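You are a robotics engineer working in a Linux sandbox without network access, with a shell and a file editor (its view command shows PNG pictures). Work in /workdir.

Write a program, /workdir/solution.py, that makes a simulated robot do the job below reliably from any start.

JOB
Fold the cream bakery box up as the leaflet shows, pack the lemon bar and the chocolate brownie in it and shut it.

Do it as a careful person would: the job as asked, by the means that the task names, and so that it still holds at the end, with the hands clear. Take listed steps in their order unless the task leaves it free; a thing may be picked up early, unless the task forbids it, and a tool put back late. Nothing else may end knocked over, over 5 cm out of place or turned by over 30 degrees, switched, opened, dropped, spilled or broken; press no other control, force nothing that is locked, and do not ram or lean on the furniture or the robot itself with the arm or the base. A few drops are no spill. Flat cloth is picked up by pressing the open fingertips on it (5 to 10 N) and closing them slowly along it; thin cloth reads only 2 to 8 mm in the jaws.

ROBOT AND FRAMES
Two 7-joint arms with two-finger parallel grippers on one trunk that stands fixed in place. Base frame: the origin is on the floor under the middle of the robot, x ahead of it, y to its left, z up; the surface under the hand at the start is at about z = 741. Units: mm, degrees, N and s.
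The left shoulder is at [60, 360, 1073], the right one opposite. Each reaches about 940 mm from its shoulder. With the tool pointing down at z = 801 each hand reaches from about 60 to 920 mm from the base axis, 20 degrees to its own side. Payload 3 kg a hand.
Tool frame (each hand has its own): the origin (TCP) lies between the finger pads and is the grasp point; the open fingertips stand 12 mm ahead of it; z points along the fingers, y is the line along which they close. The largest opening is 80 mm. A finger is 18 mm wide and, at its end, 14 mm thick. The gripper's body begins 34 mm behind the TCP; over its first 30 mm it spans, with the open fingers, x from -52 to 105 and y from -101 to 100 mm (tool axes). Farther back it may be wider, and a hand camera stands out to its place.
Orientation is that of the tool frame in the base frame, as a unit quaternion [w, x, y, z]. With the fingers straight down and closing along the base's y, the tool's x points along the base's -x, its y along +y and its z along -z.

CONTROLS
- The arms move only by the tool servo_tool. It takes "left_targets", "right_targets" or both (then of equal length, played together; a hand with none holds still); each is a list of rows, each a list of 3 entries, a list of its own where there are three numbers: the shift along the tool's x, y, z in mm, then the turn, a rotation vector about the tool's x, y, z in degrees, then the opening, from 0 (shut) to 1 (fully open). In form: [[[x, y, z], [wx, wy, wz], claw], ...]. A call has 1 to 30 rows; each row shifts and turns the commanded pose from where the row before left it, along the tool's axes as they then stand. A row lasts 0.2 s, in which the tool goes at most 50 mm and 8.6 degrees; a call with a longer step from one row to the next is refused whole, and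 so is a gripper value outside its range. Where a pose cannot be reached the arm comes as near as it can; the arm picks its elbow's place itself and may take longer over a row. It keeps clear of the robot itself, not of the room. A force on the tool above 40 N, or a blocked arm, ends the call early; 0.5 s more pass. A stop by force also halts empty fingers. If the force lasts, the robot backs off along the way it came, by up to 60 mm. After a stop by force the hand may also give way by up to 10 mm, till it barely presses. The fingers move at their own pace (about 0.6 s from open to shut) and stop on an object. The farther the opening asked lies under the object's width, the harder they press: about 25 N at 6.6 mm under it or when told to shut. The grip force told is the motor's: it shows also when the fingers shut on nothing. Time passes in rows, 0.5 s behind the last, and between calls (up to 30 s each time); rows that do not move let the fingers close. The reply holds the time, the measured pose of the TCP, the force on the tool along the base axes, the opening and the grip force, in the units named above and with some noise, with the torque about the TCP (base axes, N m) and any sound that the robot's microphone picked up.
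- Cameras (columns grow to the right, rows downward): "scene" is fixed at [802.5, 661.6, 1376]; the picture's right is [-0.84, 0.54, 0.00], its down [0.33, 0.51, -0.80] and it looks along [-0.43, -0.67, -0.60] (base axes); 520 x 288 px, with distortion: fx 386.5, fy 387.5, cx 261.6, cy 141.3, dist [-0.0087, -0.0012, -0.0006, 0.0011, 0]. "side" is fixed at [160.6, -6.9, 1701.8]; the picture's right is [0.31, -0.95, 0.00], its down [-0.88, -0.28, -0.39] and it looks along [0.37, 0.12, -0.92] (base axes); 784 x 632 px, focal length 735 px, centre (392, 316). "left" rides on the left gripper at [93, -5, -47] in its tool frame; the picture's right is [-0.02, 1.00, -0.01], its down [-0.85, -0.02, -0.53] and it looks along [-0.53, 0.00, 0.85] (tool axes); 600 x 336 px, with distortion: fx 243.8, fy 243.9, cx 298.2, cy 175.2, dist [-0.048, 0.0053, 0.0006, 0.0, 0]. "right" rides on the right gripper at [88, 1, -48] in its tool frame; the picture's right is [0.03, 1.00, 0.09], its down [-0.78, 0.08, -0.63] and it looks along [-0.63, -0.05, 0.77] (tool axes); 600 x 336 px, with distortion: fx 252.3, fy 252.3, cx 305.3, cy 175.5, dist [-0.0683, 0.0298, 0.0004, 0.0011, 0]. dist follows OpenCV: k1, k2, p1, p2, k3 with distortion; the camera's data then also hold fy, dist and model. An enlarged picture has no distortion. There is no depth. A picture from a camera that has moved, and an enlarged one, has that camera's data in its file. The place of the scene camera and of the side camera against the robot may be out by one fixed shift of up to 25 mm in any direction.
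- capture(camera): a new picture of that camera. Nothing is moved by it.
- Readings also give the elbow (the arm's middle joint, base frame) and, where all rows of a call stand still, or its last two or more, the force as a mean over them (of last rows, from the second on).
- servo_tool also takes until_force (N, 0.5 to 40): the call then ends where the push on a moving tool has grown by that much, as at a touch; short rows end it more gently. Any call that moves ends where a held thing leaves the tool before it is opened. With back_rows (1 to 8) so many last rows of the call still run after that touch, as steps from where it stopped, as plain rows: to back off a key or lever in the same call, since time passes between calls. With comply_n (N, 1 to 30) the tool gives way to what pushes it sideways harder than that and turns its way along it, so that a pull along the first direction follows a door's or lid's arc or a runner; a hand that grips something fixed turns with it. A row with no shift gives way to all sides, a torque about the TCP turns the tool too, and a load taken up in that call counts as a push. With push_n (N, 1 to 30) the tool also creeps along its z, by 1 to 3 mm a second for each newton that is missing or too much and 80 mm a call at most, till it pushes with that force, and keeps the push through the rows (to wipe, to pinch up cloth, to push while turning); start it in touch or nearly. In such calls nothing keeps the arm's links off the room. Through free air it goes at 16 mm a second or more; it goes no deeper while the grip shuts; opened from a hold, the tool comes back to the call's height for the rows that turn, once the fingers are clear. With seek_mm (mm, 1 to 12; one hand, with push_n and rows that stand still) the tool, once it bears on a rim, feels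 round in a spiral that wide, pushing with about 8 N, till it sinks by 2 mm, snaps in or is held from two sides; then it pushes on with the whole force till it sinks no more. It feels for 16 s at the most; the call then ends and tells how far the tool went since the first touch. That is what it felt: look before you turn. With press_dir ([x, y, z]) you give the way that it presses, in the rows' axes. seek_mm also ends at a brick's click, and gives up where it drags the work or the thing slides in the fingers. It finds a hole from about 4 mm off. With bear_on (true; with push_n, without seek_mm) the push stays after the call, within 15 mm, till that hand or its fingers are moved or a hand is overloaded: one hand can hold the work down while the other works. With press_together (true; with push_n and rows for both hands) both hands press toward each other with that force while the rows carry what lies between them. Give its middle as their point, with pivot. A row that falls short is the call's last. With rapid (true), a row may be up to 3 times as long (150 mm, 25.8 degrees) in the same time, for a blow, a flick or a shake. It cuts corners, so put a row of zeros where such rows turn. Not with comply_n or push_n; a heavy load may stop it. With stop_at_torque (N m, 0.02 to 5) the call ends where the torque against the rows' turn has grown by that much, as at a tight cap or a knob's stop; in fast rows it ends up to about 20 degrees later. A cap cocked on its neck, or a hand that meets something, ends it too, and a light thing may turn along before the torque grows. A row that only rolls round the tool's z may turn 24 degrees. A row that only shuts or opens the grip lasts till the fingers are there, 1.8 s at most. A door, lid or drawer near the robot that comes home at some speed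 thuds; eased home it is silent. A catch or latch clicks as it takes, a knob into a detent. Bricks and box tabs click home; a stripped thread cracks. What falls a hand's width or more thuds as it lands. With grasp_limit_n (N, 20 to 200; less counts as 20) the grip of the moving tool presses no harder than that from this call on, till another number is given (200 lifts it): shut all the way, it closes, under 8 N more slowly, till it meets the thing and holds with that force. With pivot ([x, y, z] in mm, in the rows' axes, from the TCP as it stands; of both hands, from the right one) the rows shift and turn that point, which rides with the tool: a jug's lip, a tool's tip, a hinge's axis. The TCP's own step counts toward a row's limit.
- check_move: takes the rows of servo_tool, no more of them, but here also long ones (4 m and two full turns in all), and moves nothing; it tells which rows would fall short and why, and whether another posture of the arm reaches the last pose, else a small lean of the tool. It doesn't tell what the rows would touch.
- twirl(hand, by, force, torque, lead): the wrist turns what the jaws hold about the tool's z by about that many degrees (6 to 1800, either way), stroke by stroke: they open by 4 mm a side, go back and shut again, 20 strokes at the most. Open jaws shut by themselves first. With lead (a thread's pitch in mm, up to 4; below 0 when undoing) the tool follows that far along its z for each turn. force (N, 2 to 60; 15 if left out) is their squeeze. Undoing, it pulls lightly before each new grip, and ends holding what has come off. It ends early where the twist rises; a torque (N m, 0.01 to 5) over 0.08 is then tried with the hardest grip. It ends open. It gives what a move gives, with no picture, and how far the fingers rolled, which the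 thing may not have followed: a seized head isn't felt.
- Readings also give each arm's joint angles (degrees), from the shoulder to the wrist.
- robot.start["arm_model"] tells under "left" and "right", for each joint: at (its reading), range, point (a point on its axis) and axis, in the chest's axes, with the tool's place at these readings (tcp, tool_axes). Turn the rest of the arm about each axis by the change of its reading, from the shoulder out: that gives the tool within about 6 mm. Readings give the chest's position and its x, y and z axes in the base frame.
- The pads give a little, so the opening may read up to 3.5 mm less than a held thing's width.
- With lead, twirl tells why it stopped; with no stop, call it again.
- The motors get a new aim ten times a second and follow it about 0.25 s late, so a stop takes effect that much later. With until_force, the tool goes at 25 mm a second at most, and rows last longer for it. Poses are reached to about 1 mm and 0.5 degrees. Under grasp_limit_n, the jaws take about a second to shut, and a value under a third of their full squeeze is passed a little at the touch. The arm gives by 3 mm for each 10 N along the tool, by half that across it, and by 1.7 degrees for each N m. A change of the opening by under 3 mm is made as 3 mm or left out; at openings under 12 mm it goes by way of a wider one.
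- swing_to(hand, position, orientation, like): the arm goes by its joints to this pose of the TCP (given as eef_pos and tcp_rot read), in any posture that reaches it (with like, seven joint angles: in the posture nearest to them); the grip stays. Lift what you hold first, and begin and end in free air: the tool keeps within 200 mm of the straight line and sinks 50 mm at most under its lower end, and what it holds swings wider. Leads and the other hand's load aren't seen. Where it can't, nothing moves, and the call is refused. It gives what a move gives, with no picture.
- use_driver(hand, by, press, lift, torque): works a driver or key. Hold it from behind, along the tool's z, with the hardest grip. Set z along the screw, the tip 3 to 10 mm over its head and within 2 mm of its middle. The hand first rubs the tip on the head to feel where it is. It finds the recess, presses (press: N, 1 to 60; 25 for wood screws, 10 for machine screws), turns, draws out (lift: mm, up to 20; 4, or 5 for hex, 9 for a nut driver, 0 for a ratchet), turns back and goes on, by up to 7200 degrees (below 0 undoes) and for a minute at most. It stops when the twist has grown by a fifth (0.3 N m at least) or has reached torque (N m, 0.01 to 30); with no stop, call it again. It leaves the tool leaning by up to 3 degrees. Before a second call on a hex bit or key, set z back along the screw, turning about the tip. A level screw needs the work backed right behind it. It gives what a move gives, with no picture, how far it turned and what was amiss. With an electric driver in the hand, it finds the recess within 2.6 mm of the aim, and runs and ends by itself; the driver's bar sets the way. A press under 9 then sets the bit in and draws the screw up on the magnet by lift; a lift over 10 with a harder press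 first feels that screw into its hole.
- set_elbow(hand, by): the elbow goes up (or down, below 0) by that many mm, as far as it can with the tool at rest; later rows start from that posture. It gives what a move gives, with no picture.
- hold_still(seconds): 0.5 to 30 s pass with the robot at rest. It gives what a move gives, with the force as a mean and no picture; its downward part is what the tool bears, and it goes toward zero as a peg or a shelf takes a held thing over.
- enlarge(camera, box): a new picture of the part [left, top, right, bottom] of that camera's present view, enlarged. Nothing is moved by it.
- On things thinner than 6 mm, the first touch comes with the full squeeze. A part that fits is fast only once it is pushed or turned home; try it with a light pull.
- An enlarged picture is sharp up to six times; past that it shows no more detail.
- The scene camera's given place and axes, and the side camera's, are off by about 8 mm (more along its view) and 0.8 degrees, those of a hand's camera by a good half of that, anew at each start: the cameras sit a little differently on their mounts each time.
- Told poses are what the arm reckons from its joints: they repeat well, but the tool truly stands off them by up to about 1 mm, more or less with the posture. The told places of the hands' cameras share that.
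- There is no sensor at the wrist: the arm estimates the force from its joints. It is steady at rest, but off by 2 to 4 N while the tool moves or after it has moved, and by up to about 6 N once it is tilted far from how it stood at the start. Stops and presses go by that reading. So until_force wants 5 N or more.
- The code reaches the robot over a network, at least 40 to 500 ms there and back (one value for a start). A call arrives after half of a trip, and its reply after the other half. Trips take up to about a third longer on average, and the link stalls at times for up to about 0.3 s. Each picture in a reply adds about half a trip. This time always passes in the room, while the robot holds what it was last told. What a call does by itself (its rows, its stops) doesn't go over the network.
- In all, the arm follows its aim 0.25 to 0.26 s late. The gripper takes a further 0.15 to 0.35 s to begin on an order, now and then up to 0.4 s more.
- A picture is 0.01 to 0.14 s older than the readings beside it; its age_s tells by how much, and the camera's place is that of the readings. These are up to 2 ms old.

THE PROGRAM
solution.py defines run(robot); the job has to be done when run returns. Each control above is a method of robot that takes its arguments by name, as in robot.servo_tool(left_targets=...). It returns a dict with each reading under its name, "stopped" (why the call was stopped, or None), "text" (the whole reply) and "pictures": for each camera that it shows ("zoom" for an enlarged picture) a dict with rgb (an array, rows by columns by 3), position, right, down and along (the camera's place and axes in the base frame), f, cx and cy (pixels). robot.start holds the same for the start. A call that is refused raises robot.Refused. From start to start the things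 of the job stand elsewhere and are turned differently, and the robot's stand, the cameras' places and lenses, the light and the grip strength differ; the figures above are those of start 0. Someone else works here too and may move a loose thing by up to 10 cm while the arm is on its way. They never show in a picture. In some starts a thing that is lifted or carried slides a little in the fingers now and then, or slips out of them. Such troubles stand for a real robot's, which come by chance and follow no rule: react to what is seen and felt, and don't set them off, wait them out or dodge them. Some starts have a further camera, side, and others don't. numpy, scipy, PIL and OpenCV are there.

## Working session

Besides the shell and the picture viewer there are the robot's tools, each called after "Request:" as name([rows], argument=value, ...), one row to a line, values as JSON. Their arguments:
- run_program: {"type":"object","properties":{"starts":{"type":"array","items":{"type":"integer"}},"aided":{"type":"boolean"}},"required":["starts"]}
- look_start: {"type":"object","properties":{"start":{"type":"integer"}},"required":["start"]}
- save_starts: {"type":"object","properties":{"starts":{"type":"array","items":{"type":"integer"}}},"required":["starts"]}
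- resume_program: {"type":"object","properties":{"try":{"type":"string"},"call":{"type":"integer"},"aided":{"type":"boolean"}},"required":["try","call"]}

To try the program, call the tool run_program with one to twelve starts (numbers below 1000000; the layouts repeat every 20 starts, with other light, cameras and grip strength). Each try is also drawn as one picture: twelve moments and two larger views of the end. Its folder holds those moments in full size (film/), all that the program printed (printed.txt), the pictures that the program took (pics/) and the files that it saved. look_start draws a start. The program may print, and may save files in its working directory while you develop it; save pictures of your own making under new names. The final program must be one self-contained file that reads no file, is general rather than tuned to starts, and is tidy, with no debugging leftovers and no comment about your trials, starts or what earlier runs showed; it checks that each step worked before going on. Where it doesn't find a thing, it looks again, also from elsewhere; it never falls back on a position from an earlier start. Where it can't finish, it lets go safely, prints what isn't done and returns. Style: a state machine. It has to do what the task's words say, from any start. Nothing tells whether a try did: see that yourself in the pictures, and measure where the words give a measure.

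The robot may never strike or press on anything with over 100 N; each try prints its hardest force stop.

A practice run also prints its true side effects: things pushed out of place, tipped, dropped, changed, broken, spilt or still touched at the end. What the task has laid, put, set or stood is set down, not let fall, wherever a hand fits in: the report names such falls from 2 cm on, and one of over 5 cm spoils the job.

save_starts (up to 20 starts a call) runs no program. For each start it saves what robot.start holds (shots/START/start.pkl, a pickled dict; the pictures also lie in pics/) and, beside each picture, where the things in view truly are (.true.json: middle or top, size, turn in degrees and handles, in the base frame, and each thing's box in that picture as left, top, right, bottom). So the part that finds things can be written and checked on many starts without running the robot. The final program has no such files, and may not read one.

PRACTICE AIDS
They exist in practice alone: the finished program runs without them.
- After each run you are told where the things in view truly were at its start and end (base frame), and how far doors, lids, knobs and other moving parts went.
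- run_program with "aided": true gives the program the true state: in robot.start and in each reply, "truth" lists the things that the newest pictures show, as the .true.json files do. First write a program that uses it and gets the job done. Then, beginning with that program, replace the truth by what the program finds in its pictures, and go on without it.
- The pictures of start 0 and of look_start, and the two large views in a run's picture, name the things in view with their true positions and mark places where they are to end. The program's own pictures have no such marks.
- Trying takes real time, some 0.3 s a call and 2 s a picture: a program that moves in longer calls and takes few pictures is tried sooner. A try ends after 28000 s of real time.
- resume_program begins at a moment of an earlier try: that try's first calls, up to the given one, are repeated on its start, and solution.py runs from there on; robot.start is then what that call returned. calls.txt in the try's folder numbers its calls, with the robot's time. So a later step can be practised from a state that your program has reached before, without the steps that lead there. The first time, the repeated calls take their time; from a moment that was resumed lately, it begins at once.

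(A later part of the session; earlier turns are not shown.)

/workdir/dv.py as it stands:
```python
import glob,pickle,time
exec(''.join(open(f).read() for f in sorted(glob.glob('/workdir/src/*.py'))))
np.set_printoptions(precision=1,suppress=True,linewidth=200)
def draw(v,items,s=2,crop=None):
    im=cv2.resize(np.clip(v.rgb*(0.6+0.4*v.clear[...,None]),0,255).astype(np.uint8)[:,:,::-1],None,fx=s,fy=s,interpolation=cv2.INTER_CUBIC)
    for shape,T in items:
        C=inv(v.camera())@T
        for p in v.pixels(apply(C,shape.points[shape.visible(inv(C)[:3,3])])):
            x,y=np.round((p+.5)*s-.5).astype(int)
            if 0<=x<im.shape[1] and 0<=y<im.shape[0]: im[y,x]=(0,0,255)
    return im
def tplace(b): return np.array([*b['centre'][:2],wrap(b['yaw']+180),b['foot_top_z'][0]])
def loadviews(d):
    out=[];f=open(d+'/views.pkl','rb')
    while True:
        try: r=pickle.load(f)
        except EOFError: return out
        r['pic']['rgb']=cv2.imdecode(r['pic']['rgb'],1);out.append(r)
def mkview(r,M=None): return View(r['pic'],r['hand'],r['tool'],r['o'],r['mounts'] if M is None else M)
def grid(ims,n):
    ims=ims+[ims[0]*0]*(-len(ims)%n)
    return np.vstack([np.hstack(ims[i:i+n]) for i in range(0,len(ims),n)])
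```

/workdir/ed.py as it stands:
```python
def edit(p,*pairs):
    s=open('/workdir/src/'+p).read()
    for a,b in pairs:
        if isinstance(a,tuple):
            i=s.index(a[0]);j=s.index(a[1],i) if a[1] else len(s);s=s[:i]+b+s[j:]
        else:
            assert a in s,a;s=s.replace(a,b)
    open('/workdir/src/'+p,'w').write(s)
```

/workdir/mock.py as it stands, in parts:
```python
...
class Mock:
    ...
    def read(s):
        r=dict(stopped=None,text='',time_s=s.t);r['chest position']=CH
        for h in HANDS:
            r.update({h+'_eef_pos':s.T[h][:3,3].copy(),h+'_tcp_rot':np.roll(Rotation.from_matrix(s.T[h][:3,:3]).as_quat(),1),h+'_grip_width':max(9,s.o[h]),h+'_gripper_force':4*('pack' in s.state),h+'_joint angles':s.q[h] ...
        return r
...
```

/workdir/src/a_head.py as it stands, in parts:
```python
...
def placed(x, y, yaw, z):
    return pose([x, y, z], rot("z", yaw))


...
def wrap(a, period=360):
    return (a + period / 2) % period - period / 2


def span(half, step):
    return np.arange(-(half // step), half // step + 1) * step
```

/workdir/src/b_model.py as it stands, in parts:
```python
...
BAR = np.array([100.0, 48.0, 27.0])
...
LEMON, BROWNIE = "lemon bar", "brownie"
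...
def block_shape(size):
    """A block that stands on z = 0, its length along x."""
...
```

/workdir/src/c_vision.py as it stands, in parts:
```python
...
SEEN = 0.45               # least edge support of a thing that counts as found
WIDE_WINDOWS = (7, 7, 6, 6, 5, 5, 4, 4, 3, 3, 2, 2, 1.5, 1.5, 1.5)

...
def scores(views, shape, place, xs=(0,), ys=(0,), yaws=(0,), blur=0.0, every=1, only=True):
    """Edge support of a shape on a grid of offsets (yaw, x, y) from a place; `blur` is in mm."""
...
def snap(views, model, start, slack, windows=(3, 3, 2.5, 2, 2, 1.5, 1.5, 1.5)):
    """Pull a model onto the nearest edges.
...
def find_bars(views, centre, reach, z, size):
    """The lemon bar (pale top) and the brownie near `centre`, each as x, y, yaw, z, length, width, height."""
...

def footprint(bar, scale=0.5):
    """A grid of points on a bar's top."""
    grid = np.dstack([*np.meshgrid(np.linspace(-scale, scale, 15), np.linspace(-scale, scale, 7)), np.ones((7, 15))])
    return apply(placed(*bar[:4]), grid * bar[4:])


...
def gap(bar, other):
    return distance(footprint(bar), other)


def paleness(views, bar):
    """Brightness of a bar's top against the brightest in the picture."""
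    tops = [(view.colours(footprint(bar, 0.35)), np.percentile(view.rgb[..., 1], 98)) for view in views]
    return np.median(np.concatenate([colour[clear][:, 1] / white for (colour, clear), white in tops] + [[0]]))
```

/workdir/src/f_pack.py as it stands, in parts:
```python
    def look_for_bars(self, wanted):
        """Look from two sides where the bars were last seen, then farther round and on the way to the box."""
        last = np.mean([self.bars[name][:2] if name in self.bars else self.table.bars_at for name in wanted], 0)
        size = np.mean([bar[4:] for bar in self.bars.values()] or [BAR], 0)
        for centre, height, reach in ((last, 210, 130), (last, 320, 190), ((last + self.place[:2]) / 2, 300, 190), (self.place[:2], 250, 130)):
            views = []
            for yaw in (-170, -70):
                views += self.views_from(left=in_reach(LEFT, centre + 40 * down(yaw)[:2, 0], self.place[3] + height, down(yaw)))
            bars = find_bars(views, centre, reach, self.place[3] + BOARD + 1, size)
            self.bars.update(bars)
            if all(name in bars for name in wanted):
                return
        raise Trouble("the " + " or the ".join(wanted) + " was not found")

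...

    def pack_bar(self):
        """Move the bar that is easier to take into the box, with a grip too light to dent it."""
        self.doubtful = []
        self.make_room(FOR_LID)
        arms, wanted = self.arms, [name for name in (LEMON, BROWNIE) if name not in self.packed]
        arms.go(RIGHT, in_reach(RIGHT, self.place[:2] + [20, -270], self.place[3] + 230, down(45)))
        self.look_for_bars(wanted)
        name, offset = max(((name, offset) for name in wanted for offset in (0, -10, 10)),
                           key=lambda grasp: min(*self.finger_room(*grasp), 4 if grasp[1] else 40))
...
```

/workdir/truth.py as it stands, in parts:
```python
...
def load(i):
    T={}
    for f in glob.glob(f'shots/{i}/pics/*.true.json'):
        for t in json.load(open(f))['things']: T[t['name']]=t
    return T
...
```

```bash
cd /workdir && for s in 44 48; do awk '/== fold the near wing/{f=1} /== fold the far wing/{f=0} f' runs/071_start$s/log.txt | grep -vE "views_from|hover|set_posture" | cut -c1-220; echo; done
```

```text
# == fold the near wing (call 201, t 400)
202 servo approach:3<slide:8 L(-122,138,77) e(0.1,-0.3,-0.2) F(-1,1,1) w79.6/80.0/0.1 R(53,-107,77) e(0.1,-0.2,-0.1) F(-0,1,0) w80.1/80.0/0.1 
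  check 0.76
209 servo approach:8<slide:8 L(-53,40,26) e(0.3,-0.0,0.5) F(-1,-1,1) w79.6/80.0/0.0 R(53,-107,25) e(-0.1,0.1,-0.1) F(-0,0,1) w80.1/80.0/0.0 
210 servo land:4<press:2 L(-53,40,18) e(0.8,-0.4,3.3) F(-3,-2,6) w79.2/80.0/0.0 
211 servo land:4<press:2 L(-53,40,18) e(0.8,-0.4,3.3) F(-2,-1,6) w79.2/80.0/0.0 R(53,-108,18) e(-0.0,-0.5,3.3) F(0,-2,10) w79.9/80.0/0.0 
212 servo slide:11<make_room:11 L(-29,125,18) e(0.9,-1.4,3.5) F(-1,-3,8) w79.4/80.0/0.2 R(66,-21,18) e(0.2,-0.8,3.5) F(-1,-4,8) w79.9/80.0/0.0 box=671,-141,-37t0
213 servo slide:11<make_room:11 L(-8,200,18) e(1.1,-1.7,3.0) F(-1,-4,6) w79.4/80.0/0.1 R(76,55,18) e(0.5,-0.9,3.4) F(-0,-4,8) w79.9/80.0/0.1 box=725,-91,-39t0
214 servo withdraw:4<look:2 L(-131,127,78) e(0.7,-0.3,0.6) F(-0,-1,1) w79.6/80.0/0.1 R(51,-96,77) e(-0.1,-0.1,-0.4) F(-1,1,-1) w80.1/80.0/0.1 box=725,-90,-39t0
# fit True 724.7,-90.0,-39.3,732.0 err -0.3,0.0,-0.3,-0.5 s0.94 s-=87/89 e--=85/84 e-+=90/90 s+=87/89 e+-=86/84 e++=90/90 fr=89/89 in=90/99 0.4s
220 servo approach:3<fold:5 L(-247,-85,77) e(-0.3,0.2,0.1) F(-0,0,1) w79.6/80.0/0.0 R(68,-249,77) e(0.4,-0.2,0.1) F(0,0,-0) w80.1/80.0/0.0 
  check 0.78
226 servo approach:8<fold:5 L(-171,-178,29) e(-0.1,-0.3,0.1) F(-1,-0,0) w79.6/80.0/0.0 R(68,-249,25) e(-0.1,-0.5,-0.3) F(-0,0,1) w80.1/80.0/0.1 
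227 servo land:2<fold:6 L(-171,-178,18) e(0.2,-0.3,-0.1) F(-1,0,1) w79.6/80.0/0.0 
228 servo land:4<land:3 L(-171,-178,14) e(0.1,-0.4,2.1) F(-2,-0,5) w79.2/80.0/0.1 
229 servo land:4<press:2 L(-171,-178,14) e(0.1,-0.4,2.1) F(-2,-0,5) w79.4/80.0/0.0 R(68,-248,18) e(-0.4,0.4,7.4) F(-2,-3,16) w80.1/80.0/0.0 
230 servo lift_edge:3<fold:9 L(-164,-178,14) e(-2.7,-0.2,1.4) F(-13,1,5) w77.7/80.0/0.1 R(68,-249,18) e(0.2,0.3,7.5) F(-0,-2,15) w79.9/80.0/0.0 box=726,-90,-39t0
231 servo lift_edge:11<fold:9 L(-153,-175,33) e(-4.4,2.8,-3.0) F(-11,4,0) w77.9/80.0/0.0 R(72,-249,18) e(3.8,-0.1,7.9) F(5,-3,17) w78.8/80.0/0.0 ba=-1 li=-2 fl=2 w-=27 box=735,-98,-41t1
232 servo lift_edge:13<fold:9 L(-167,-178,16) e(-0.3,0.0,0.2) F(0,-1,1) w79.6/80.0/0.0 R(72,-249,18) e(3.7,0.1,7.8) F(4,-2,17) w79.0/80.0/0.1 ba=0 li=0 w-=8 box=736,-97,-41t0
233 servo bend:7<fold:11 L(-144,-178,38) e(-0.3,-0.4,0.3) F(-0,1,-1) w79.6/80.0/0.0 R(72,-249,18) e(3.7,0.2,7.8) F(4,-2,17) w79.0/80.0/0.0 w-=7 box=736,-98,-41t0
234 servo bend:9<fold:11 L(-121,-178,43) e(0.1,-0.0,0.2) F(-1,1,1) w79.6/80.0/0.2 R(72,-248,18) e(3.6,0.3,7.8) F(4,-2,16) w79.0/80.0/0.0 
235 hold_ wait:1<bend:10 R(72,-248,18) e(3.6,0.3,7.8) F(4,-2,16) w79.0/80.0/0.1 
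236 servo bend:11<fold:11 L(-149,-177,43) e(-0.1,0.2,0.3) F(-1,0,1) w79.6/80.0/0.1 R(72,-248,18) e(3.6,0.4,7.8) F(4,-2,17) w79.0/80.0/0.1 
237 servo withdraw:4<look:2 L(-224,-85,78) e(0.5,0.0,0.5) F(0,1,0) w79.6/80.0/0.0 R(68,-249,77) e(-0.3,-0.0,-0.4) F(0,-0,1) w80.1/80.0/0.1 fl=1 box=735,-97,-42t0
# fit True 733.7,-98.0,-41.6,732.0 err -1.3,-1.0,0.4,-0.5 s0.90 s-=87/89 e--=85/84 e-+=90/90 s+=87/89 e+-=86/84 e++=90/90 fr=89/89 in=90/99 w-=8/7 1.0s
# TROUBLE Trouble('the wing does not stay up') ['fold_wing'] [32.0, 33.4, 2.9, 93.1, -2.2, 53.6, -99.4] [6.8, 27.4, -0.5, 103.1, 0.1, 49.5, -39.0]
# fit True 733.6,-97.8,-41.5,732.0 err -1.4,-0.8,0.5,-0.5 s0.88 s-=87/89 e--=85/84 e-+=90/90 s+=87/89 e+-=86/84 e++=90/90 fr=89/89 in=90/99 w-=8/7 1.0s
# == fold the near wing (call 246, t 488)
247 servo approach:3<fold:5 L(-251,-88,77) e(-0.7,-0.2,0.1) F(-1,-1,0) w79.6/80.0/0.0 R(68,-249,77) e(-0.2,-0.6,0.3) F(-1,0,-0) w80.1/80.0/0.1 
  check 0.89
253 servo approach:8<fold:5 L(-171,-178,29) e(0.2,-0.1,0.2) F(-0,0,0) w79.6/80.0/0.0 R(68,-248,25) e(-0.2,0.7,-0.1) F(-0,0,-0) w80.1/80.0/0.1 
254 servo land:2<fold:6 L(-171,-178,18) e(-0.1,-0.1,0.1) F(-0,0,1) w79.6/80.0/0.1 
255 servo land:4<land:3 L(-170,-178,14) e(0.6,-0.1,2.3) F(-3,-0,4) w79.2/80.0/0.1 
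256 servo land:4<press:2 L(-170,-178,14) e(0.5,-0.1,2.3) F(-2,-0,4) w79.2/80.0/0.0 R(68,-248,18) e(0.2,0.3,7.5) F(-1,-2,15) w80.1/80.0/0.0 
257 servo lift_edge:3<fold:9 L(-164,-178,14) e(-3.0,-0.3,1.1) F(-11,1,5) w77.9/80.0/0.1 R(68,-248,18) e(0.2,0.3,7.5) F(-1,-2,15) w80.1/80.0/0.1 
258 servo lift_edge:11<fold:9 L(-152,-176,34) e(-2.4,1.4,-1.7) F(-8,3,0) w78.3/80.0/0.1 R(70,-249,18) e(2.4,0.2,7.4) F(3,-1,16) w79.2/80.0/0.0 w-=43 box=740,-101,-43t0
259 servo lift_edge:13<fold:9 L(-166,-178,16) e(0.2,-0.2,0.2) F(-1,-1,1) w79.6/80.0/0.1 R(70,-249,18) e(2.4,0.2,7.3) F(3,-1,16) w79.2/80.0/0.1 w-=18
260 servo bend:7<fold:11 L(-145,-177,37) e(-1.3,0.2,-0.0) F(-5,2,-0) w79.0/80.0/0.0 R(70,-248,18) e(2.4,0.4,7.5) F(3,-1,16) w79.2/80.0/0.1 ba=-1 li=-1 w-=60 box=741,-101,-43t1
261 servo bend:9<fold:11 L(-123,-177,43) e(-1.4,0.3,-0.5) F(-6,1,-2) w78.8/80.0/0.1 R(70,-248,18) e(2.4,0.7,7.5) F(3,-0,16) w79.2/80.0/0.0 ba=0 fl=2 w-=98 box=743,-102,-43t1
262 hold_ wait:1<bend:10 L(-123,-177,43) e(-1.4,0.3,-0.5) F(-6,1,-2) w78.8/80.0/0.1 R(70,-248,18) e(2.4,0.7,7.5) F(3,0,16) w79.2/80.0/0.1 w-=99
263 servo bend:11<fold:11 L(-148,-178,43) e(0.5,-0.2,0.4) F(-0,1,1) w79.6/80.0/0.1 R(70,-248,18) e(2.4,0.7,7.3) F(3,0,16) w79.2/80.0/0.1 li=0 w-=52 box=743,-102,-43t0
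264 servo withdraw:4<look:2 L(-229,-89,78) e(0.0,-0.8,0.7) F(0,0,-0) w79.6/80.0/0.1 R(68,-249,77) e(0.2,0.0,-0.1) F(-2,1,0) w80.1/80.0/0.1 fl=1 box=742,-103,-43t0
# fit True 740.5,-103.8,-43.3,732.0 err -1.5,-0.8,-0.3,-0.5 s0.94 s-=87/89 e--=85/84 e-+=90/90 s+=87/89 e+-=86/84 e++=90/90 fr=89/89 in=90/99 w-=52/52 1.2s

# == fold the near wing (call 206, t 438)
207 servo approach:3<slide:8 L(-122,135,78) e(0.1,0.1,0.9) F(-1,-0,1) w80.1/80.0/0.1 R(53,-104,78) e(-0.3,-0.1,0.7) F(0,-0,-1) w80.1/80.0/0.0 
  check 1.03
214 servo approach:8<slide:8 L(-53,37,26) e(-0.0,0.0,0.2) F(-1,-0,1) w80.1/80.0/0.1 R(53,-105,26) e(-0.3,-0.3,0.2) F(0,1,-1) w80.1/80.0/0.0 
215 servo land:4<press:2 L(-53,37,18) e(0.2,-0.1,3.4) F(-2,1,9) w79.8/80.0/0.0 box=605,-176,-35t0
216 servo land:4<press:2 L(-53,37,18) e(0.2,-0.1,3.4) F(-2,1,8) w79.8/80.0/0.0 R(53,-104,18) e(-0.0,0.2,3.6) F(-0,-1,7) w80.1/80.0/0.0 
217 servo slide:11<make_room:11 L(-75,103,18) e(1.5,-0.9,3.4) F(1,-3,6) w80.1/80.0/0.0 R(28,-39,18) e(1.1,-0.5,3.2) F(2,-4,9) w79.8/80.0/0.1 box=625,-114,-36t0
218 servo withdraw:4<look:2 L(-124,134,77) e(0.2,-1.1,0.5) F(1,0,-1) w80.1/80.0/0.2 R(52,-102,77) e(0.1,-0.1,-0.4) F(2,0,-2) w80.1/80.0/0.2 box=625,-113,-36t0
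# fit True 624.6,-113.1,-36.2,742.2 err -0.4,-0.1,-0.2,-0.3 s1.02 s-=86/89 e--=88/86 e-+=90/90 s+=86/89 e+-=88/86 e++=90/90 fr=89/89 in=90/99 0.4s
224 servo approach:3<fold:5 L(-243,-81,77) e(-0.8,-0.2,-0.2) F(1,1,0) w80.1/80.0/0.0 R(67,-249,78) e(-0.6,0.2,0.8) F(2,1,-1) w80.1/80.0/0.0 
  check 0.84
230 servo approach:8<fold:5 L(-171,-177,29) e(-0.2,0.2,-0.2) F(-1,0,0) w80.1/80.0/0.1 R(68,-249,25) e(-0.0,-0.2,-0.7) F(0,1,0) w80.1/80.0/0.0 
231 servo land:2<fold:6 L(-171,-178,18) e(-0.1,-0.1,-0.3) F(-1,1,1) w80.1/80.0/0.0 
232 servo land:4<land:3 L(-171,-178,14) e(0.1,0.1,2.6) F(-4,2,6) w79.6/80.0/0.2 
233 servo land:4<press:2 L(-171,-178,14) e(0.1,0.1,2.6) F(-3,2,6) w79.8/80.0/0.1 R(68,-249,18) e(-0.1,-0.4,7.3) F(-2,-3,18) w80.1/80.0/0.0 
234 servo lift_edge:3<fold:9 L(-164,-178,15) e(-3.4,-0.8,1.2) F(-10,0,4) w78.8/80.0/0.1 R(68,-249,18) e(-0.1,-0.4,7.2) F(-2,-3,18) w80.1/80.0/0.1 
235 servo lift_edge:11<fold:9 L(-155,-175,33) e(-5.3,2.2,-3.8) F(-12,5,-2) w78.5/80.0/0.1 R(71,-249,18) e(3.0,0.0,7.7) F(5,-3,17) w79.0/80.0/0.1 ba=-1 li=-2 fl=2 w-=24 box=634,-118,-38t2
236 servo lift_edge:13<fold:9 L(-167,-177,16) e(-0.3,0.4,0.3) F(1,1,0) w80.1/80.0/0.0 R(71,-249,18) e(2.7,0.2,7.5) F(4,-3,17) w79.3/80.0/0.0 ba=0 li=0 fl=1 w-=7 box=634,-118,-38t0
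237 servo bend:7<fold:11 L(-145,-178,38) e(-0.8,0.1,-0.0) F(-1,-0,-0) w80.1/80.0/0.1 R(71,-249,18) e(2.7,0.3,7.6) F(4,-3,16) w79.3/80.0/0.1 
238 servo bend:9<fold:11 L(-122,-178,44) e(-0.2,-0.1,0.2) F(-2,1,-1) w80.1/80.0/0.1 R(71,-249,18) e(2.7,0.3,7.5) F(4,-3,17) w79.3/80.0/0.1 
239 hold_ wait:1<bend:10 R(71,-248,18) e(2.6,0.4,7.5) F(4,-3,16) w79.3/80.0/0.0 
240 servo bend:11<fold:11 L(-150,-178,43) e(-0.2,0.1,0.4) F(1,1,0) w80.1/80.0/0.0 R(71,-248,18) e(2.6,0.4,7.5) F(4,-2,16) w79.3/80.0/0.0 
241 servo withdraw:4<look:2 L(-220,-81,78) e(0.1,-0.3,0.6) F(-0,-0,-0) w80.1/80.0/0.0 R(68,-250,77) e(-0.1,-0.8,-0.2) F(0,-0,-2) w80.1/80.0/0.0 box=633,-117,-38t0
# fit True 632.4,-117.6,-37.9,742.2 err -0.6,-0.6,0.1,-0.3 s0.96 s-=86/89 e--=88/86 e-+=90/90 s+=86/89 e+-=88/86 e++=90/90 fr=89/89 in=90/99 w-=8/7 1.1s
# TROUBLE Trouble('the wing does not stay up') ['fold_wing'] [37.0, 22.8, 4.6, 108.8, -2.2, 48.4, -92.2] [5.3, 11.6, -0.6, 125.8, 0.2, 42.5, -40.7]
# fit True 632.6,-117.6,-38.0,742.2 err -0.4,-0.6,0.0,-0.3 s1.00 s-=86/89 e--=88/86 e-+=90/90 s+=86/89 e+-=88/86 e++=90/90 fr=89/89 in=90/99 w-=9/7 1.1s
# == fold the near wing (call 250, t 526)
251 servo approach:3<fold:5 L(-245,-83,77) e(-0.2,0.1,0.3) F(-0,0,1) w80.1/80.0/0.0 R(68,-249,77) e(-0.3,0.2,0.3) F(1,1,1) w80.1/80.0/0.1 
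  check 0.83
257 servo approach:8<fold:5 L(-171,-178,29) e(-0.1,0.0,-0.4) F(-0,1,0) w80.1/80.0/0.2 R(68,-249,25) e(-0.1,-0.4,-0.1) F(1,-0,0) w80.1/80.0/0.1 
258 servo land:2<fold:6 L(-171,-177,18) e(-0.3,0.4,0.2) F(-2,1,1) w80.1/80.0/0.1 
259 servo land:4<land:3 L(-171,-178,14) e(0.2,0.0,2.5) F(-1,0,7) w79.8/80.0/0.1 
260 servo land:4<press:2 L(-171,-178,14) e(0.1,-0.0,2.5) F(-1,1,6) w80.1/80.0/0.1 R(68,-249,18) e(-0.3,0.2,7.1) F(-0,-3,18) w80.1/80.0/0.1 
261 servo lift_edge:3<fold:9 L(-164,-178,15) e(-3.3,-0.2,1.2) F(-10,1,6) w78.8/80.0/0.1 R(68,-249,18) e(-0.4,0.3,7.1) F(0,-3,18) w80.1/80.0/0.2 
262 servo lift_edge:11<fold:9 L(-153,-176,34) e(-3.8,1.4,-2.1) F(-7,4,-2) w79.0/80.0/0.1 R(69,-248,18) e(1.4,0.6,7.4) F(4,-3,17) w79.6/80.0/0.0 li=-1 w-=40 box=638,-120,-39t1
263 servo lift_edge:13<fold:9 L(-167,-178,16) e(-0.5,0.2,0.2) F(-0,1,1) w80.1/80.0/0.2 R(70,-248,18) e(1.5,0.7,7.3) F(4,-3,18) w79.6/80.0/0.0 li=0 w-=17 box=638,-120,-39t0
264 servo bend:7<fold:11 L(-146,-177,37) e(-1.8,0.4,-0.5) F(-6,1,-2) w79.3/80.0/0.0 R(70,-248,18) e(1.5,0.9,7.4) F(4,-2,17) w79.6/80.0/0.1 li=-1 w-=58 box=639,-120,-39t0
265 servo bend:9<fold:11 L(-124,-177,43) e(-1.5,0.8,-0.2) F(-7,1,-0) w79.3/80.0/0.0 R(70,-248,18) e(1.5,1.2,7.4) F(4,-2,17) w79.6/80.0/0.1 li=0 w-=99 box=641,-121,-39t0
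266 hold_ wait:1<bend:10 L(-124,-177,43) e(-1.6,0.9,-0.3) F(-6,1,-1) w79.3/80.0/0.0 R(70,-248,18) e(1.5,1.2,7.4) F(4,-2,17) w79.6/80.0/0.2 
267 servo bend:11<fold:11 L(-149,-178,43) e(-0.0,-0.7,0.3) F(1,-1,0) w80.1/80.0/0.1 R(70,-248,18) e(1.5,1.2,7.4) F(4,-1,17) w79.6/80.0/0.0 w-=53
268 servo withdraw:4<look:2 L(-223,-84,77) e(-0.3,-0.5,0.2) F(-0,-1,2) w80.1/80.0/0.0 R(68,-249,77) e(-0.3,-0.2,-0.4) F(0,1,1) w80.1/80.0/0.0 box=640,-121,-40t0
# fit True 639.5,-121.3,-39.5,742.2 err -0.5,-0.3,0.5,-0.3 s0.89 s-=86/89 e--=88/86 e-+=90/90 s+=86/89 e+-=88/86 e++=90/90 fr=89/89 in=90/99 w-=53/53 1.1s
```

```bash
cd /workdir && grep -E "^# (==|fit)" runs/071_start44/log.txt | cut -c1-60 | awk '{printf "%s | ", $0} NR%3==0{print ""}' | sed 's/# //g' | cut -c1-200; awk '/== fold the flap/{f=1} /== pack/{f=0} f' runs/071_start44/log.txt | grep -E "slide|TROUBLE" | head -8 | cut -c1-260; cat arm.py | head -30; cat mock.py
```

```text
== find the box (call 0, t 0) | fit True 656.5,-197.9,12.3,732.0 err -0.5,-0.9,0.3,-0.5 s1 | == fold the near side (call 36, t 49) | 
fit True 611.9,-196.3,-28.8,732.0 err -1.1,-1.3,0.2,-0.5 s | fit True 614.1,-196.6,-30.3,732.0 err -0.9,-0.6,-0.3,-0.5  | == fold the far side (call 76, t 141) | 
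fit True 610.5,-196.6,-33.4,732.0 err -1.5,-0.6,-0.4,-0.5  | == fold the far front ear (call 99, t 199) | fit True 608.1,-196.2,-34.3,732.0 err -0.9,-1.2,-0.3,-0.5  | 
== fold the far back ear (call 117, t 234) | fit True 607.8,-196.5,-34.8,732.0 err -1.2,-0.5,0.2,-0.5 s | == fold the near front ear (call 135, t 266) | 
fit True 607.5,-196.0,-34.9,732.0 err -1.5,-0.0,0.1,-0.5 s | == fold the near back ear (call 153, t 299) | fit True 608.1,-196.4,-35.0,732.0 err -1.9,-0.4,0.0,-0.5 s | 
== lock the front wall (call 171, t 331) | fit True 607.0,-198.3,-34.8,732.0 err -1.0,-0.3,0.2,-0.5 s | == fold the near wing (call 201, t 400) | 
fit True 724.7,-90.0,-39.3,732.0 err -0.3,0.0,-0.3,-0.5 s0 | fit True 733.7,-98.0,-41.6,732.0 err -1.3,-1.0,0.4,-0.5 s0 | fit True 733.6,-97.8,-41.5,732.0 err -1.4,-0.8,0.5,-0.5 s0 | 
== fold the near wing (call 246, t 488) | fit True 740.5,-103.8,-43.3,732.0 err -1.5,-0.8,-0.3,-0.5  | == fold the far wing (call 269, t 532) | 
fit True 745.0,-109.5,-45.7,732.0 err -1.0,-1.5,0.3,-0.5 s | == fold the flap (call 292, t 575) | fit True 745.0,-109.1,-45.7,732.0 err -1.0,-1.1,0.3,-0.5 s | 
== fold the flap (call 307, t 597) | fit True 744.8,-109.3,-45.7,732.0 err -1.2,-1.3,0.3,-0.5 s | == fold the flap (call 321, t 614) | 
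fit True 744.8,-109.2,-45.7,732.0 err -1.2,-1.2,0.3,-0.5 s | == fold the flap (call 336, t 637) | fit True 730.0,-108.7,-46.7,732.0 err -0.0,-0.7,0.3,-0.5 s | 
fit True 727.0,-103.3,-44.9,732.0 err -1.0,-0.3,0.1,-0.5 s | == pack the first bar (call 376, t 724) | fit True 660.0,-64.0,-55.8,732.0 err -1.0,-1.0,0.2,-0.5 s0 | 
fit True 657.4,-59.6,-55.8,732.0 err -0.6,-0.6,0.2,-0.5 s0 | == pack the second bar (call 421, t 800) | fit True 657.4,-59.8,-55.8,732.0 err -0.6,-0.8,0.2,-0.5 s0 | 
== pack the second bar (call 434, t 819) | fit True 657.5,-59.8,-55.8,732.0 err -0.5,-0.8,0.2,-0.5 s0 | == pack the second bar (call 446, t 835) | 
fit True 657.4,-59.7,-55.8,732.0 err -0.6,-0.7,0.2,-0.5 s0 | == pack the second bar (call 457, t 850) | 
293 servo approach:3<slide:8 L(-139,119,78) e(-0.4,0.6,0.6) F(-1,-1,0) w79.6/80.0/0.0 R(52,-102,77) e(-0.4,0.2,0.1) F(1,1,1) w80.1/80.0/0.0 
299 servo approach:8<slide:8 L(-55,35,39) e(-2.3,-0.5,13.3) F(0,0,0) w79.6/80.0/0.1 R(53,-102,25) e(0.0,-0.2,-0.0) F(0,0,0) w80.1/80.0/0.1  !left hand out of reach, approached as far as the arm can: row 4 (row 4: the arm is stretched; short by 13.0 mm and 0.0 
# TROUBLE Trouble('a hand fell short of its aim') ['fold_flap', 'make_room', 'slide', 'press', 'land', 'go', 'move'] [29.5, 82.0, 3.3, 29.2, -0.3, 73.4, -103.5] [-4.5, 47.3, 17.1, 101.5, -27.2, 29.5, -16.3]
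308 servo approach:3<slide:8 L(-137,119,77) e(1.5,0.1,-0.3) F(-1,-1,0) w79.6/80.0/0.0 R(53,-102,77) e(0.4,-0.2,0.4) F(-1,-0,0) w80.1/80.0/0.0 
314 servo approach:8<slide:8 L(-54,34,51) e(-1.4,-0.7,25.8) F(-1,-1,0) w79.6/80.0/0.0 R(53,-102,38) e(-0.1,0.0,13.1) F(-1,1,0) w80.1/80.0/0.1  !left hand out of reach, approached as far as the arm can: row 3 (row 3: the arm is stretched; short by 13.0 mm and 0
# TROUBLE Trouble('a hand fell short of its aim') ['fold_flap', 'make_room', 'slide', 'approach', 'move'] [29.3, 81.5, 4.1, 26.8, -1.0, 76.7, -103.5] [-4.8, 45.8, 17.6, 102.2, -27.0, 30.4, -16.2]
322 servo approach:3<slide:8 L(-138,119,78) e(0.6,-0.3,0.6) F(-1,1,-0) w79.6/80.0/0.0 R(53,-102,77) e(-0.2,-0.3,0.1) F(-0,-1,-0) w80.1/80.0/0.1 
328 servo approach:8<slide:8 L(-56,36,38) e(-2.8,0.7,12.8) F(-0,-1,-0) w79.6/80.0/0.0 R(53,-103,25) e(-0.1,-0.4,-0.3) F(-0,1,0) w80.1/80.0/0.0  !left hand out of reach, approached as far as the arm can: row 4 (row 4: the arm is stretched; short by 13.0 mm and 
import numpy as np,pickle
from scipy.spatial.transform import Rotation as Rot
AM=pickle.load(open('/workdir/shots/0/start.pkl','rb'))['arm_model']
def rot(ax,a): return Rot.from_euler(ax,a,degrees=True).as_matrix()
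DOWN=np.diag([-1.,1,-1])
def pose(p,R=np.eye(3)):
    T=np.eye(4);T[:3,:3]=R;T[:3,3]=p;return T
def rodr(a,t):
    K=np.array([[0,-a[2],a[1]],[a[2],0,-a[0]],[-a[1],a[0],0]]);return np.eye(3)+np.sin(t)*K+(1-np.cos(t))*K@K
def fk(h,q):
    m=AM[h];T=np.eye(4);P=[];A=[]
    for p,a,d in zip(np.array(m['point']),np.array(m['axis']),np.radians(np.array(q)-m['at'])):
        P.append(T[:3,:3]@p+T[:3,3]);A.append(T[:3,:3]@a)
        R=rodr(a/np.linalg.norm(a),d);T=T@pose(p-R@p,R)
    return T@pose(m['tcp'],np.array(m['tool_axes']).T),np.array(P),np.array(A)
def ik(h,T,j3,q0=None):
    "T in chest frame"
    sg=1 if h=='left' else -1
    d=T[:2,3]-[60,360*sg];b=-sg*np.degrees(np.arctan2(d[1],d[0]))
    yaw=np.degrees(np.arctan2(-T[1,0],-T[0,0]));j7=(b+sg*yaw+225)%360-225
    q=np.array([b-j3*0.8,25,j3,125,-j3*0.7,30,j7]) if q0 is None else np.array(q0,float)
    q[2]=j3;free=[0,1,3,4,5,6];lo,hi=np.array(AM[h]['range']).T
    for i in range(40):
        X,P,A=fk(h,q)
        e=np.r_[(T-X)[:3,3]/300,Rot.from_matrix(T[:3,:3]@X[:3,:3].T).as_rotvec()]
        if np.abs(e).max()<1e-3: return q
        J=np.r_[np.cross(A,X[:3,3]-P).T/300,A.T][:,free]
        dq=np.degrees(np.linalg.solve(J.T@J+1e-4*np.eye(6),J.T@e));q[free]+=dq/max(1,np.abs(dq).max()/20);q=np.clip(q,lo,hi)
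def balls(h,q):
    X,P,A=fk(h,q);S,E3,E,W=P[0],P[2],P[3],P[4];f=A[4]*np.sign(A[4]@(W-E));y=A[5]*SIDE;z=X[:3,2];t=X[:3,3];ty=X[:3,1];tx=X[:3,0]
import os;os.environ["OMP_NUM_THREADS"]=os.environ["OPENBLAS_NUM_THREADS"]="1"
exec(open("/workdir/dv.py").read())
import arm,sys
CH=np.array([0,0,1073.])
MAPS=pickle.load(open('maps.pkl','rb'))
class Mock:
    class Refused(Exception): pass
    def __init__(s):
        s.q={h:np.array(arm.AM[h]['at'],float) for h in HANDS};s.T={h:shifted(arm.fk(h,s.q[h])[0],CH) for h in HANDS}
        for h in HANDS: s.T[h][:3,:3]=spin(unspin(s.T[h][:3,:3]))
        s.o={h:80 for h in HANDS};s.rec={};s.t=0;s.state='';s.start=dict(s.read(),arm_model=arm.AM);s.verbose=False
    def read(s):
        r=dict(stopped=None,text='',time_s=s.t);r['chest position']=CH
        for h in HANDS:
            r.update({h+'_eef_pos':s.T[h][:3,3].copy(),h+'_tcp_rot':np.roll(Rotation.from_matrix(s.T[h][:3,:3]).as_quat(),1),h+'_grip_width':max(9,s.o[h]),h+'_gripper_force':4*('pack' in s.state),h+'_joint angles':s.q[h].copy(),h+'_force':np.zeros(3)})
        return r
    def note(s,miss=0):
        f=sys._getframe(2);st=[]
        while f.f_code.co_name not in('enter','dry'):
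            if f.f_code.co_name not in('go','move','<listcomp>'): st.append(f'{f.f_code.co_name}:{f.f_lineno-f.f_code.co_firstlineno}')
            f=f.f_back
        a,na=arm.balls(LEFT,s.q[LEFT]);b,nb=arm.balls(RIGHT,s.q[RIGHT]);D=norm(a[:,None,:3]-b[None,:,:3],axis=2)-a[:,None,3]-b[None,:,3]
        H=np.outer(np.isin(na,('hand','box','cam','m7')),np.isin(nb,('hand','box','cam','m7')))
        D=D-25*np.outer(np.isin(na,('hand','box','cam')),~np.isin(nb,('hand','box','cam','m7')))
        lim=min(np.min(np.r_[s.q[h]-np.array(arm.AM[h]['range'])[:,0],np.array(arm.AM[h]['range'])[:,1]-s.q[h]]) for h in HANDS)
        for k,M in(('arm',np.where(H,999,D)),('hand',np.where(H,D,999)),('lim',np.array([[lim]]))):
            i,j=np.unravel_index(M.argmin(),M.shape);v=(round(M[i,j]),na[i],nb[j],'<'.join(st[-2:]),s.q[LEFT].round(),s.q[RIGHT].round())
            if v[0]<s.rec.get((s.state,k),(999,))[0]: s.rec[s.state,k]=v
            if s.verbose and k=='arm': print(s.state,*v)
    def servo_tool(s,**kw):
        rows={h:kw[h+'_targets'] for h in HANDS if h+'_targets' in kw};n=len(next(iter(rows.values())));acc=0
        for i in range(n):
            for h in rows:
                d,w,o=rows[h][i];s.T[h]=s.T[h]@pose(d,spin(w));s.o[h]=o*80;acc+=norm(d)+3*norm(w)
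            if acc>25 or i==n-1:
                acc=0
                for h in rows: s.q[h]=arm.follow(h,s.q[h],shifted(s.T[h],-CH),1)
                s.note()
        s.t+=0.2*n+0.8;return s.read()
    def swing_to(s,hand,position,orientation,like):
        s.q[hand]=arm.follow(hand,like,shifted(s.T[hand],-CH),1);s.note();s.t+=1.2;return s.read()
    def hold_still(s,seconds): s.t+=seconds+.3;return s.read()
Arms.view=lambda s,h:None
find_box=lambda v,p,f,c:(1,p,f)
scores=lambda *a,**k:np.array(1.0)
def dry(n,verbose=None):
    global find_bars
    tb,p,T=MAPS[n];r=Mock();j=Job(r);j.table=Tabletop.__new__(Tabletop);vars(j.table).update(tb);j.place=p.copy();j.arms.clicks=2
    B={k:np.r_[T[m]['centre'][:2],T[m]['yaw'],p[3]+11,T[m]['size']] for k,m in((LEMON,'lemon bar'),(BROWNIE,'chocolate brownie'))}
    def find_bars(views,c,reach,levels,size):
        if reach>100: return {k:v for k,v in B.items() if k not in j.packed}
        return {k:np.r_[apply(placed(*j.place),[-35 if k in j.packed or not j.packed else 35,-3,0])[:2],j.place[2]+90,p[3]+4,B[k][4:]] for k in B}
    r.state='start';j.look();pl={};r.rec={}
    for st in list(STATES)[1:]:
        r.state=st;r.verbose=verbose and verbose in st
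        try: enter(j,st)
        except Trouble as e: print('  trouble',st,e)
        if 'first' in st: j.bars={k:v if k in j.packed else B[k] for k,v in j.bars.items()}
        pl.setdefault(tuple(j.place[:3].round().astype(int).tolist()),st.replace('fold the ','')[:9])
    o=[f"{st.replace('fold the ','')}:{k[0]}{v[0]}"+(f"[{v[1]},{v[2]}]" if k!='lim' and v[1:3]!=('m7','fb') else '')+'@'+v[3].split('<')[0] for (st,k),v in r.rec.items() if v[0]<dict(arm=LIM,hand=0,lim=2)[k] and (k!='hand' or 'look' in v[3] or 'room' in v[3] or 'withd' in v[3] or 'appr' in v[3])]
    print(n,' '.join(f'{v}{k}' for k,v in pl.items()).replace(', ',','),'\n    ','; '.join(o),flush=True)
LIM=18
if __name__=='__main__':
    from multiprocessing import Pool
    Pool(2).map(dry,[int(a) for a in sys.argv[1:]] or sorted(MAPS),1)
```

```bash
cd /workdir && ls shots | tr '\n' ' '; cat truth.py | head -20; python3 - <<'E'
import json,glob
for d in sorted(glob.glob('shots/*'),key=lambda s:int(s.split('/')[1])):
    T={}
    for f in glob.glob(d+'/pics/*.true.json'):
        j=json.load(open(f))
        for t in (j if isinstance(j,list) else j.get('things',[])): T[t['name']]=t
    print(d.split('/')[1],*[T[k]['size'] for k in T if k in('lemon bar','chocolate brownie') or 'board' in k],[k for k in T if 'box' not in k and k not in('lemon bar','chocolate brownie')])
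E
cat t10.py; ls runs | wc -l; ls runs/*/views.pkl
```

```text
0 1 10 11 12 13 14 15 16 17 18 19 2 3 4 5 6 7 8 9 import json,glob,numpy as np
def load(i):
    T={}
    for f in glob.glob(f'shots/{i}/pics/*.true.json'):
        for t in json.load(open(f))['things']: T[t['name']]=t
    return T
if __name__=='__main__':
  names=set()
  for i in range(20):
    T=load(i); names|=set(T)
    b=T['cream bakery box']
    print(i,b['centre'],b['size'],b['yaw'],b['foot_top_z'],'|',T['serving board']['centre'],T['serving board']['yaw'],'|',*[ (T[n]['centre'][:2],T[n]['size'],T[n]['yaw']) for n in('lemon bar','chocolate brownie')])
  print(names)
  for i in range(20):
    T=load(i);b=T['cream bakery box'];a=np.radians(b['yaw']+180);R=np.array([[np.cos(a),np.sin(a)],[-np.sin(a),np.cos(a)]])
    f=lambda n,k:np.round(R@(np.array(T['cream bakery box '+n][k][:2])-b['centre'][:2])).astype(int)
    print(i,b['size'],f('left side','pivot'),f('left side','centre'),f('front wall','pivot'),f('front wall','centre'),f('back wall','pivot'),f('lid','pivot'),f('lid flap','pivot'),f('lid flap','centre'),f('left lid wing','pivot'),f('left lid wing','centre'),f('left front ear','pivot'),f('left front ear','centre'),f('left back ear','pivot'),f('left back ear','centre'))
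0 [96.0, 46.0, 25.0] [96.0, 46.0, 25.0] [139.0, 190.0, 9.0] ['serving board']
1 [94.0, 45.0, 27.0] [94.0, 45.0, 27.0] [138.0, 192.0, 10.0] ['serving board']
2 [96.0, 46.0, 26.0] [96.0, 46.0, 26.0] [132.0, 187.0, 10.0] ['serving board']
3 [100.0, 48.0, 25.0] [100.0, 48.0, 25.0] [149.0, 189.0, 9.0] ['serving board']
4 [98.0, 47.0, 28.0] [98.0, 47.0, 28.0] [131.0, 200.0, 9.0] ['serving board']
5 [100.0, 48.0, 29.0] [100.0, 48.0, 29.0] [150.0, 201.0, 10.0] ['serving board']
6 [95.0, 46.0, 25.0] [95.0, 46.0, 25.0] [147.0, 198.0, 9.0] ['serving board']
7 [103.0, 50.0, 25.0] [103.0, 50.0, 25.0] [145.0, 195.0, 11.0] ['serving board']
8 [99.0, 48.0, 28.0] [99.0, 48.0, 28.0] [140.0, 199.0, 10.0] ['serving board']
9 [104.0, 50.0, 26.0] [104.0, 50.0, 26.0] [133.0, 195.0, 10.0] ['serving board']
10 [93.0, 44.0, 25.0] [93.0, 44.0, 25.0] [147.0, 212.0, 10.0] ['serving board']
11 [104.0, 50.0, 25.0] [104.0, 50.0, 25.0] [144.0, 209.0, 10.0] ['serving board']
12 [93.0, 45.0, 25.0] [93.0, 45.0, 25.0] [148.0, 192.0, 9.0] ['serving board']
13 [108.0, 52.0, 27.0] [108.0, 52.0, 27.0] [145.0, 197.0, 10.0] ['serving board']
14 [106.0, 51.0, 26.0] [106.0, 51.0, 26.0] [140.0, 201.0, 9.0] ['serving board']
15 [97.0, 47.0, 28.0] [97.0, 47.0, 28.0] [132.0, 185.0, 9.0] ['serving board']
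16 [94.0, 45.0, 27.0] [94.0, 45.0, 27.0] [140.0, 200.0, 10.0] ['serving board']
17 [108.0, 52.0, 26.0] [108.0, 52.0, 26.0] [151.0, 216.0, 10.0] ['serving board']
18 [105.0, 51.0, 28.0] [105.0, 51.0, 28.0] [133.0, 188.0, 9.0] ['serving board']
19 [99.0, 48.0, 25.0] [99.0, 48.0, 25.0] [139.0, 210.0, 11.0] ['serving board']
from dv import *
import sys
ims=[]
for d in sys.argv[1:]:
  for dd in sorted(glob.glob('runs/'+d+'*')):
    R=loadviews(dd);M=R[8]['mounts'];vs=[mkview(r,M) for r in R[:8]];p=R[8]['place']
    tb=Tabletop(vs,p)
    col=np.dstack([np.nan_to_num(tb.blend(vs,p[3],lambda s,c,k=k:np.exp(s[...,k])-20)) for k in (2,1,0)]).clip(0,255).astype(np.uint8)
    r=tb.outlines(vs,p[3]);m=col.copy();m[tb.clearance<0]//=2;m[r]=(0,0,255);m[abs(tb.support(tb.cells))<3]=(0,255,0)
    c,rr=tb.index(tb.bars_at).astype(int);cv2.circle(m,(int(c),int(rr)),3,(255,255,0),-1)
    ims+=[cv2.resize(x[::-1,::-1].copy(),None,fx=1.5,fy=1.5) for x in(col,m)]
cv2.imwrite('o.png',grid(ims,2 if len(ims)<5 else 4))
90
runs/054_start1/views.pkl
runs/054_start12/views.pkl
runs/054_start13/views.pkl
runs/054_start14/views.pkl
runs/054_start19/views.pkl
runs/054_start2/views.pkl
runs/054_start4/views.pkl
runs/054_start5/views.pkl
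runs/054_start7/views.pkl
runs/054_start8/views.pkl
runs/055_start15/views.pkl
runs/056_start23/views.pkl
runs/056_start24/views.pkl
runs/056_start25/views.pkl
runs/056_start31/views.pkl
runs/056_start38/views.pkl
runs/056_start39/views.pkl
runs/057_start15/views.pkl
runs/058_start15/views.pkl
runs/060_start15/views.pkl
runs/063_start42/views.pkl
runs/063_start48/views.pkl
runs/063_start51/views.pkl
runs/063_start55/views.pkl
runs/071_start42/views.pkl
runs/071_start44/views.pkl
runs/071_start48/views.pkl
runs/071_start55/views.pkl
```

```bash
cd /workdir && python3 - <<'E'
from ed import edit
edit('c_vision.py',(('def find_bars','def footprint'),'''def find_bars(views, centre, reach, z):
    """The lemon bar (pale top) and the brownie near `centre`, each as x, y, yaw, z, length, width, height."""
    def sized(q):
        return np.r_[q[:4], q[4] * BAR[:2] / BAR[0], q[5]]

    xs, yaws, found = span(reach, 5), np.arange(0, 180, 7.5), []
    table = scores(views, block_shape(BAR), [*centre, 0, z], xs, xs, yaws, blur=2.5, every=2)
    for _ in range(6):
        k, i, j = np.unravel_index(table.argmax(), table.shape)
        table[:, np.hypot(*np.meshgrid(xs - xs[i], xs - xs[j], indexing="ij")) < 35] = 0
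        for length in BAR[0] + np.array([-5, 5]):
            bar = sized(snap(views, lambda q: (block_shape(sized(q)[4:]), placed(*q[:4])),
                             np.r_[centre + xs[[i, j]], yaws[k], z, length, BAR[2]], [5, 5, 6, 1, 4, 1], WIDE_WINDOWS))
            found.append((scores(views, block_shape(bar[4:]), bar[:4]).item(), bar))
    bars = {}
    for support, bar in sorted(found, key=lambda item: -item[0]):
        if support > BAR_SEEN and all(gap(bar, other) > -4 for other in bars.values()):
            bars.setdefault(LEMON if paleness(views, bar) > 0.62 else BROWNIE, bar)
    return bars


'''),('WIDE_WINDOWS = (','BAR_SEEN = 0.75           # the same for a bar, whose plain outline is more easily mimicked\nWIDE_WINDOWS = ('))
E
cat > t12.py <<'E'
import os;os.environ["OMP_NUM_THREADS"]=os.environ["OPENBLAS_NUM_THREADS"]="1"
src=open('/workdir/dv.py').read().replace("exec(''.join(","exec((lambda s:s.replace('    bars = {}\\n    for support','    global FOUND;FOUND=found;bars = {}\\n    for support'))(''.join(").replace("'/workdir/src/*.py'))))","'/workdir/src/*.py')))))")
exec(src)
import sys,truth
def one(dd):
    R=loadviews(dd);out=[]
    for i,r in enumerate(R):
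        by=' '.join(r.get('by',[]))
        if i and 'pack' in r['state'] and by==' '.join(R[i-1]['by']) and r['n']-R[i-1]['n']<7 and ('look_for_bars' in by or ('look:' in by and 'pack_bar' in by and 'slide' not in by)):
            vs=[mkview(x) for x in R[i-1:i+1]];T={k:r['truth'][m] for k,m in((LEMON,'lemon bar'),(BROWNIE,'chocolate brownie'))};p=r['place']
            t=time.time()
            if 'look_for_bars' in by: b=find_bars(vs,np.array(r['truth']['serving board']['centre'][:2])+[10,-20],130,p[3]+11)
            else: b=find_bars(vs,p[:2],60,p[3]+4)
            s='';ph=[0,0]
            for sc,bar in FOUND:
                if min(norm(bar[:2]-x['centre'][:2]) for x in T.values())>25 and all(gap(bar,np.r_[x['centre'][:2],x['yaw'],0,x['size']])>-4 for x in T.values()): ph=max(ph,[sc,paleness(vs,bar)])
            for k,bar in b.items():
                x=T[k];s+=f" {k[:3]} s{scores(vs,block_shape(bar[4:]),bar[:4]).item():.2f} p{paleness(vs,bar):.2f} e{np.r_[bar[:2]-x['centre'][:2],wrap(bar[2]-x['yaw'],180),bar[3]-x['foot_top_z'][0],bar[4:]-x['size']].round().astype(int).tolist()}".replace(', ',',')
            out.append(f"{dd[5:]} {r['n']} {'B' if 'look_for_bars' in by else 'X'}{s} ph {ph[0]:.2f} p{ph[1]:.2f} {time.time()-t:.1f}s")
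    print('\n'.join(out),flush=True)
from multiprocessing import Pool
Pool(2).map(one,[d for a in sys.argv[1:] for d in sorted(glob.glob('runs/'+a+'*'))],1)
E
python3 t12.py 063 071
```

```text
063_start51 498 B lem s1.51 p0.85 e[1,0,0,-1,-2,-1,1] bro s1.20 p0.32 e[0,0,1,-2,-1,-1,0] ph 0.00 p0.00 1.8s
063_start51 519 X lem s1.61 p1.08 e[0,0,0,-2,-4,-2,0] ph 0.48 p0.82 1.4s
063_start51 526 B bro s1.32 p0.30 e[0,0,1,-1,-1,-1,1] ph 0.36 p0.16 1.8s
063_start51 547 X lem s1.66 p1.10 e[0,-1,1,-2,-4,-2,0] bro s1.38 p0.36 e[0,0,1,-1,-1,-1,0] ph 0.00 p0.00 1.4s
071_start42 381 B lem s1.52 p0.83 e[0,0,1,0,-2,-1,0] bro s1.46 p0.37 e[1,0,0,0,-2,-1,0] ph 0.00 p0.00 1.8s
071_start42 415 X lem s1.51 p1.14 e[0,0,1,0,-2,-1,0] ph 0.00 p0.00 1.4s
071_start42 423 B ph 0.51 p0.34 1.9s
071_start42 434 B ph 0.42 p0.00 1.8s
071_start42 445 B ph 0.39 p0.60 1.8s
071_start42 456 B ph 0.35 p0.35 1.8s
071_start44 401 B lem s1.54 p0.99 e[-1,-1,0,1,-2,-1,-2] bro s1.17 p0.25 e[0,0,0,1,-2,-1,-2] ph 0.61 p0.92 1.8s
071_start44 421 X lem s1.45 p1.07 e[-1,-1,0,0,-2,-1,-2] ph 0.38 p0.85 1.4s
071_start44 429 B bro s0.89 p0.17 e[0,-2,0,1,-2,-1,-2] ph 0.62 p0.36 1.8s
071_start44 442 B bro s0.95 p0.19 e[0,-2,0,1,-2,-1,-2] ph 0.58 p0.37 1.8s
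071_start44 453 B bro s0.96 p0.18 e[0,-1,0,1,-2,-1,-2] ph 0.56 p0.38 1.8s
071_start44 464 B bro s0.97 p0.18 e[0,-1,0,1,-1,0,-2] ph 0.52 p0.37 1.8s
071_start48 345 B lem s1.73 p1.05 e[0,0,1,0,-2,-1,-1] bro s1.29 p0.18 e[1,0,0,1,-2,-1,-1] ph 0.52 p0.37 1.8s
071_start48 365 X lem s1.58 p1.14 e[0,0,0,1,-2,-1,-1] ph 0.31 p0.93 1.4s
071_start48 372 B bro s1.43 p0.31 e[0,0,0,0,0,-1,-1] ph 0.60 p0.48 1.8s
071_start48 399 X lem s1.65 p1.15 e[0,-1,1,1,-2,-1,-1] bro s1.63 p0.39 e[0,0,0,1,-1,-1,-1] ph 0.00 p0.00 1.4s
071_start55 345 B lem s1.58 p1.05 e[-1,-1,0,-1,-2,-1,-1] bro s1.18 p0.17 e[1,0,0,0,-1,-1,-2] ph 0.00 p0.00 1.9s
071_start55 380 X bro s1.42 p0.33 e[-1,0,0,0,-2,-1,-2] ph 0.40 p0.55 1.5s
071_start55 387 B lem s1.48 p1.05 e[-1,0,0,0,-2,-2,-2] ph 0.46 p0.26 1.9s
071_start55 399 B lem s1.50 p1.06 e[-1,0,0,0,-3,-2,-2] ph 0.46 p0.26 1.8s
071_start55 426 X lem s1.65 p1.04 e[-1,-1,1,0,-2,-2,-1] bro s1.42 p0.33 e[0,0,1,0,-2,-1,-2] ph 0.00 p0.00 1.4s
```

```bash
cd /workdir && ls runs/071_start42 | grep -v state_ | tr '\n' ' '; grep -il "someone\|moved by" runs/*/*.txt runs/*/*.json 2>/dev/null | head; for d in runs/054* runs/056* runs/063* runs/071*; do echo -n "${d##*/} "; grep -oE "(lem|cho)=[-0-9,]+" $d/log.txt | awk -F'[=,]' '{k=$1; if(k in x){d=sqrt(($2-x[k])^2+($3-y[k])^2); if(d>8 && $4<780 && z[k]<780) printf "%s jump %d; ",k,d} x[k]=$2;y[k]=$3;z[k]=$4}'; echo; done; python3 t10.py 071_start44
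```

```text
054_start1 
054_start12 
054_start13 
054_start14 
054_start19 
054_start2 
054_start4 
054_start5 
054_start7 
054_start8 
056_start23 
056_start24 
056_start25 
056_start31 
056_start38 
056_start39 
063_start42 
063_start48 lem jump 34; cho jump 15; lem jump 27; cho jump 12; lem jump 14; lem jump 25; cho jump 10; 
063_start51 
063_start55 
071_start42 
071_start44 
071_start48 
071_start55 lem jump 10; 
```

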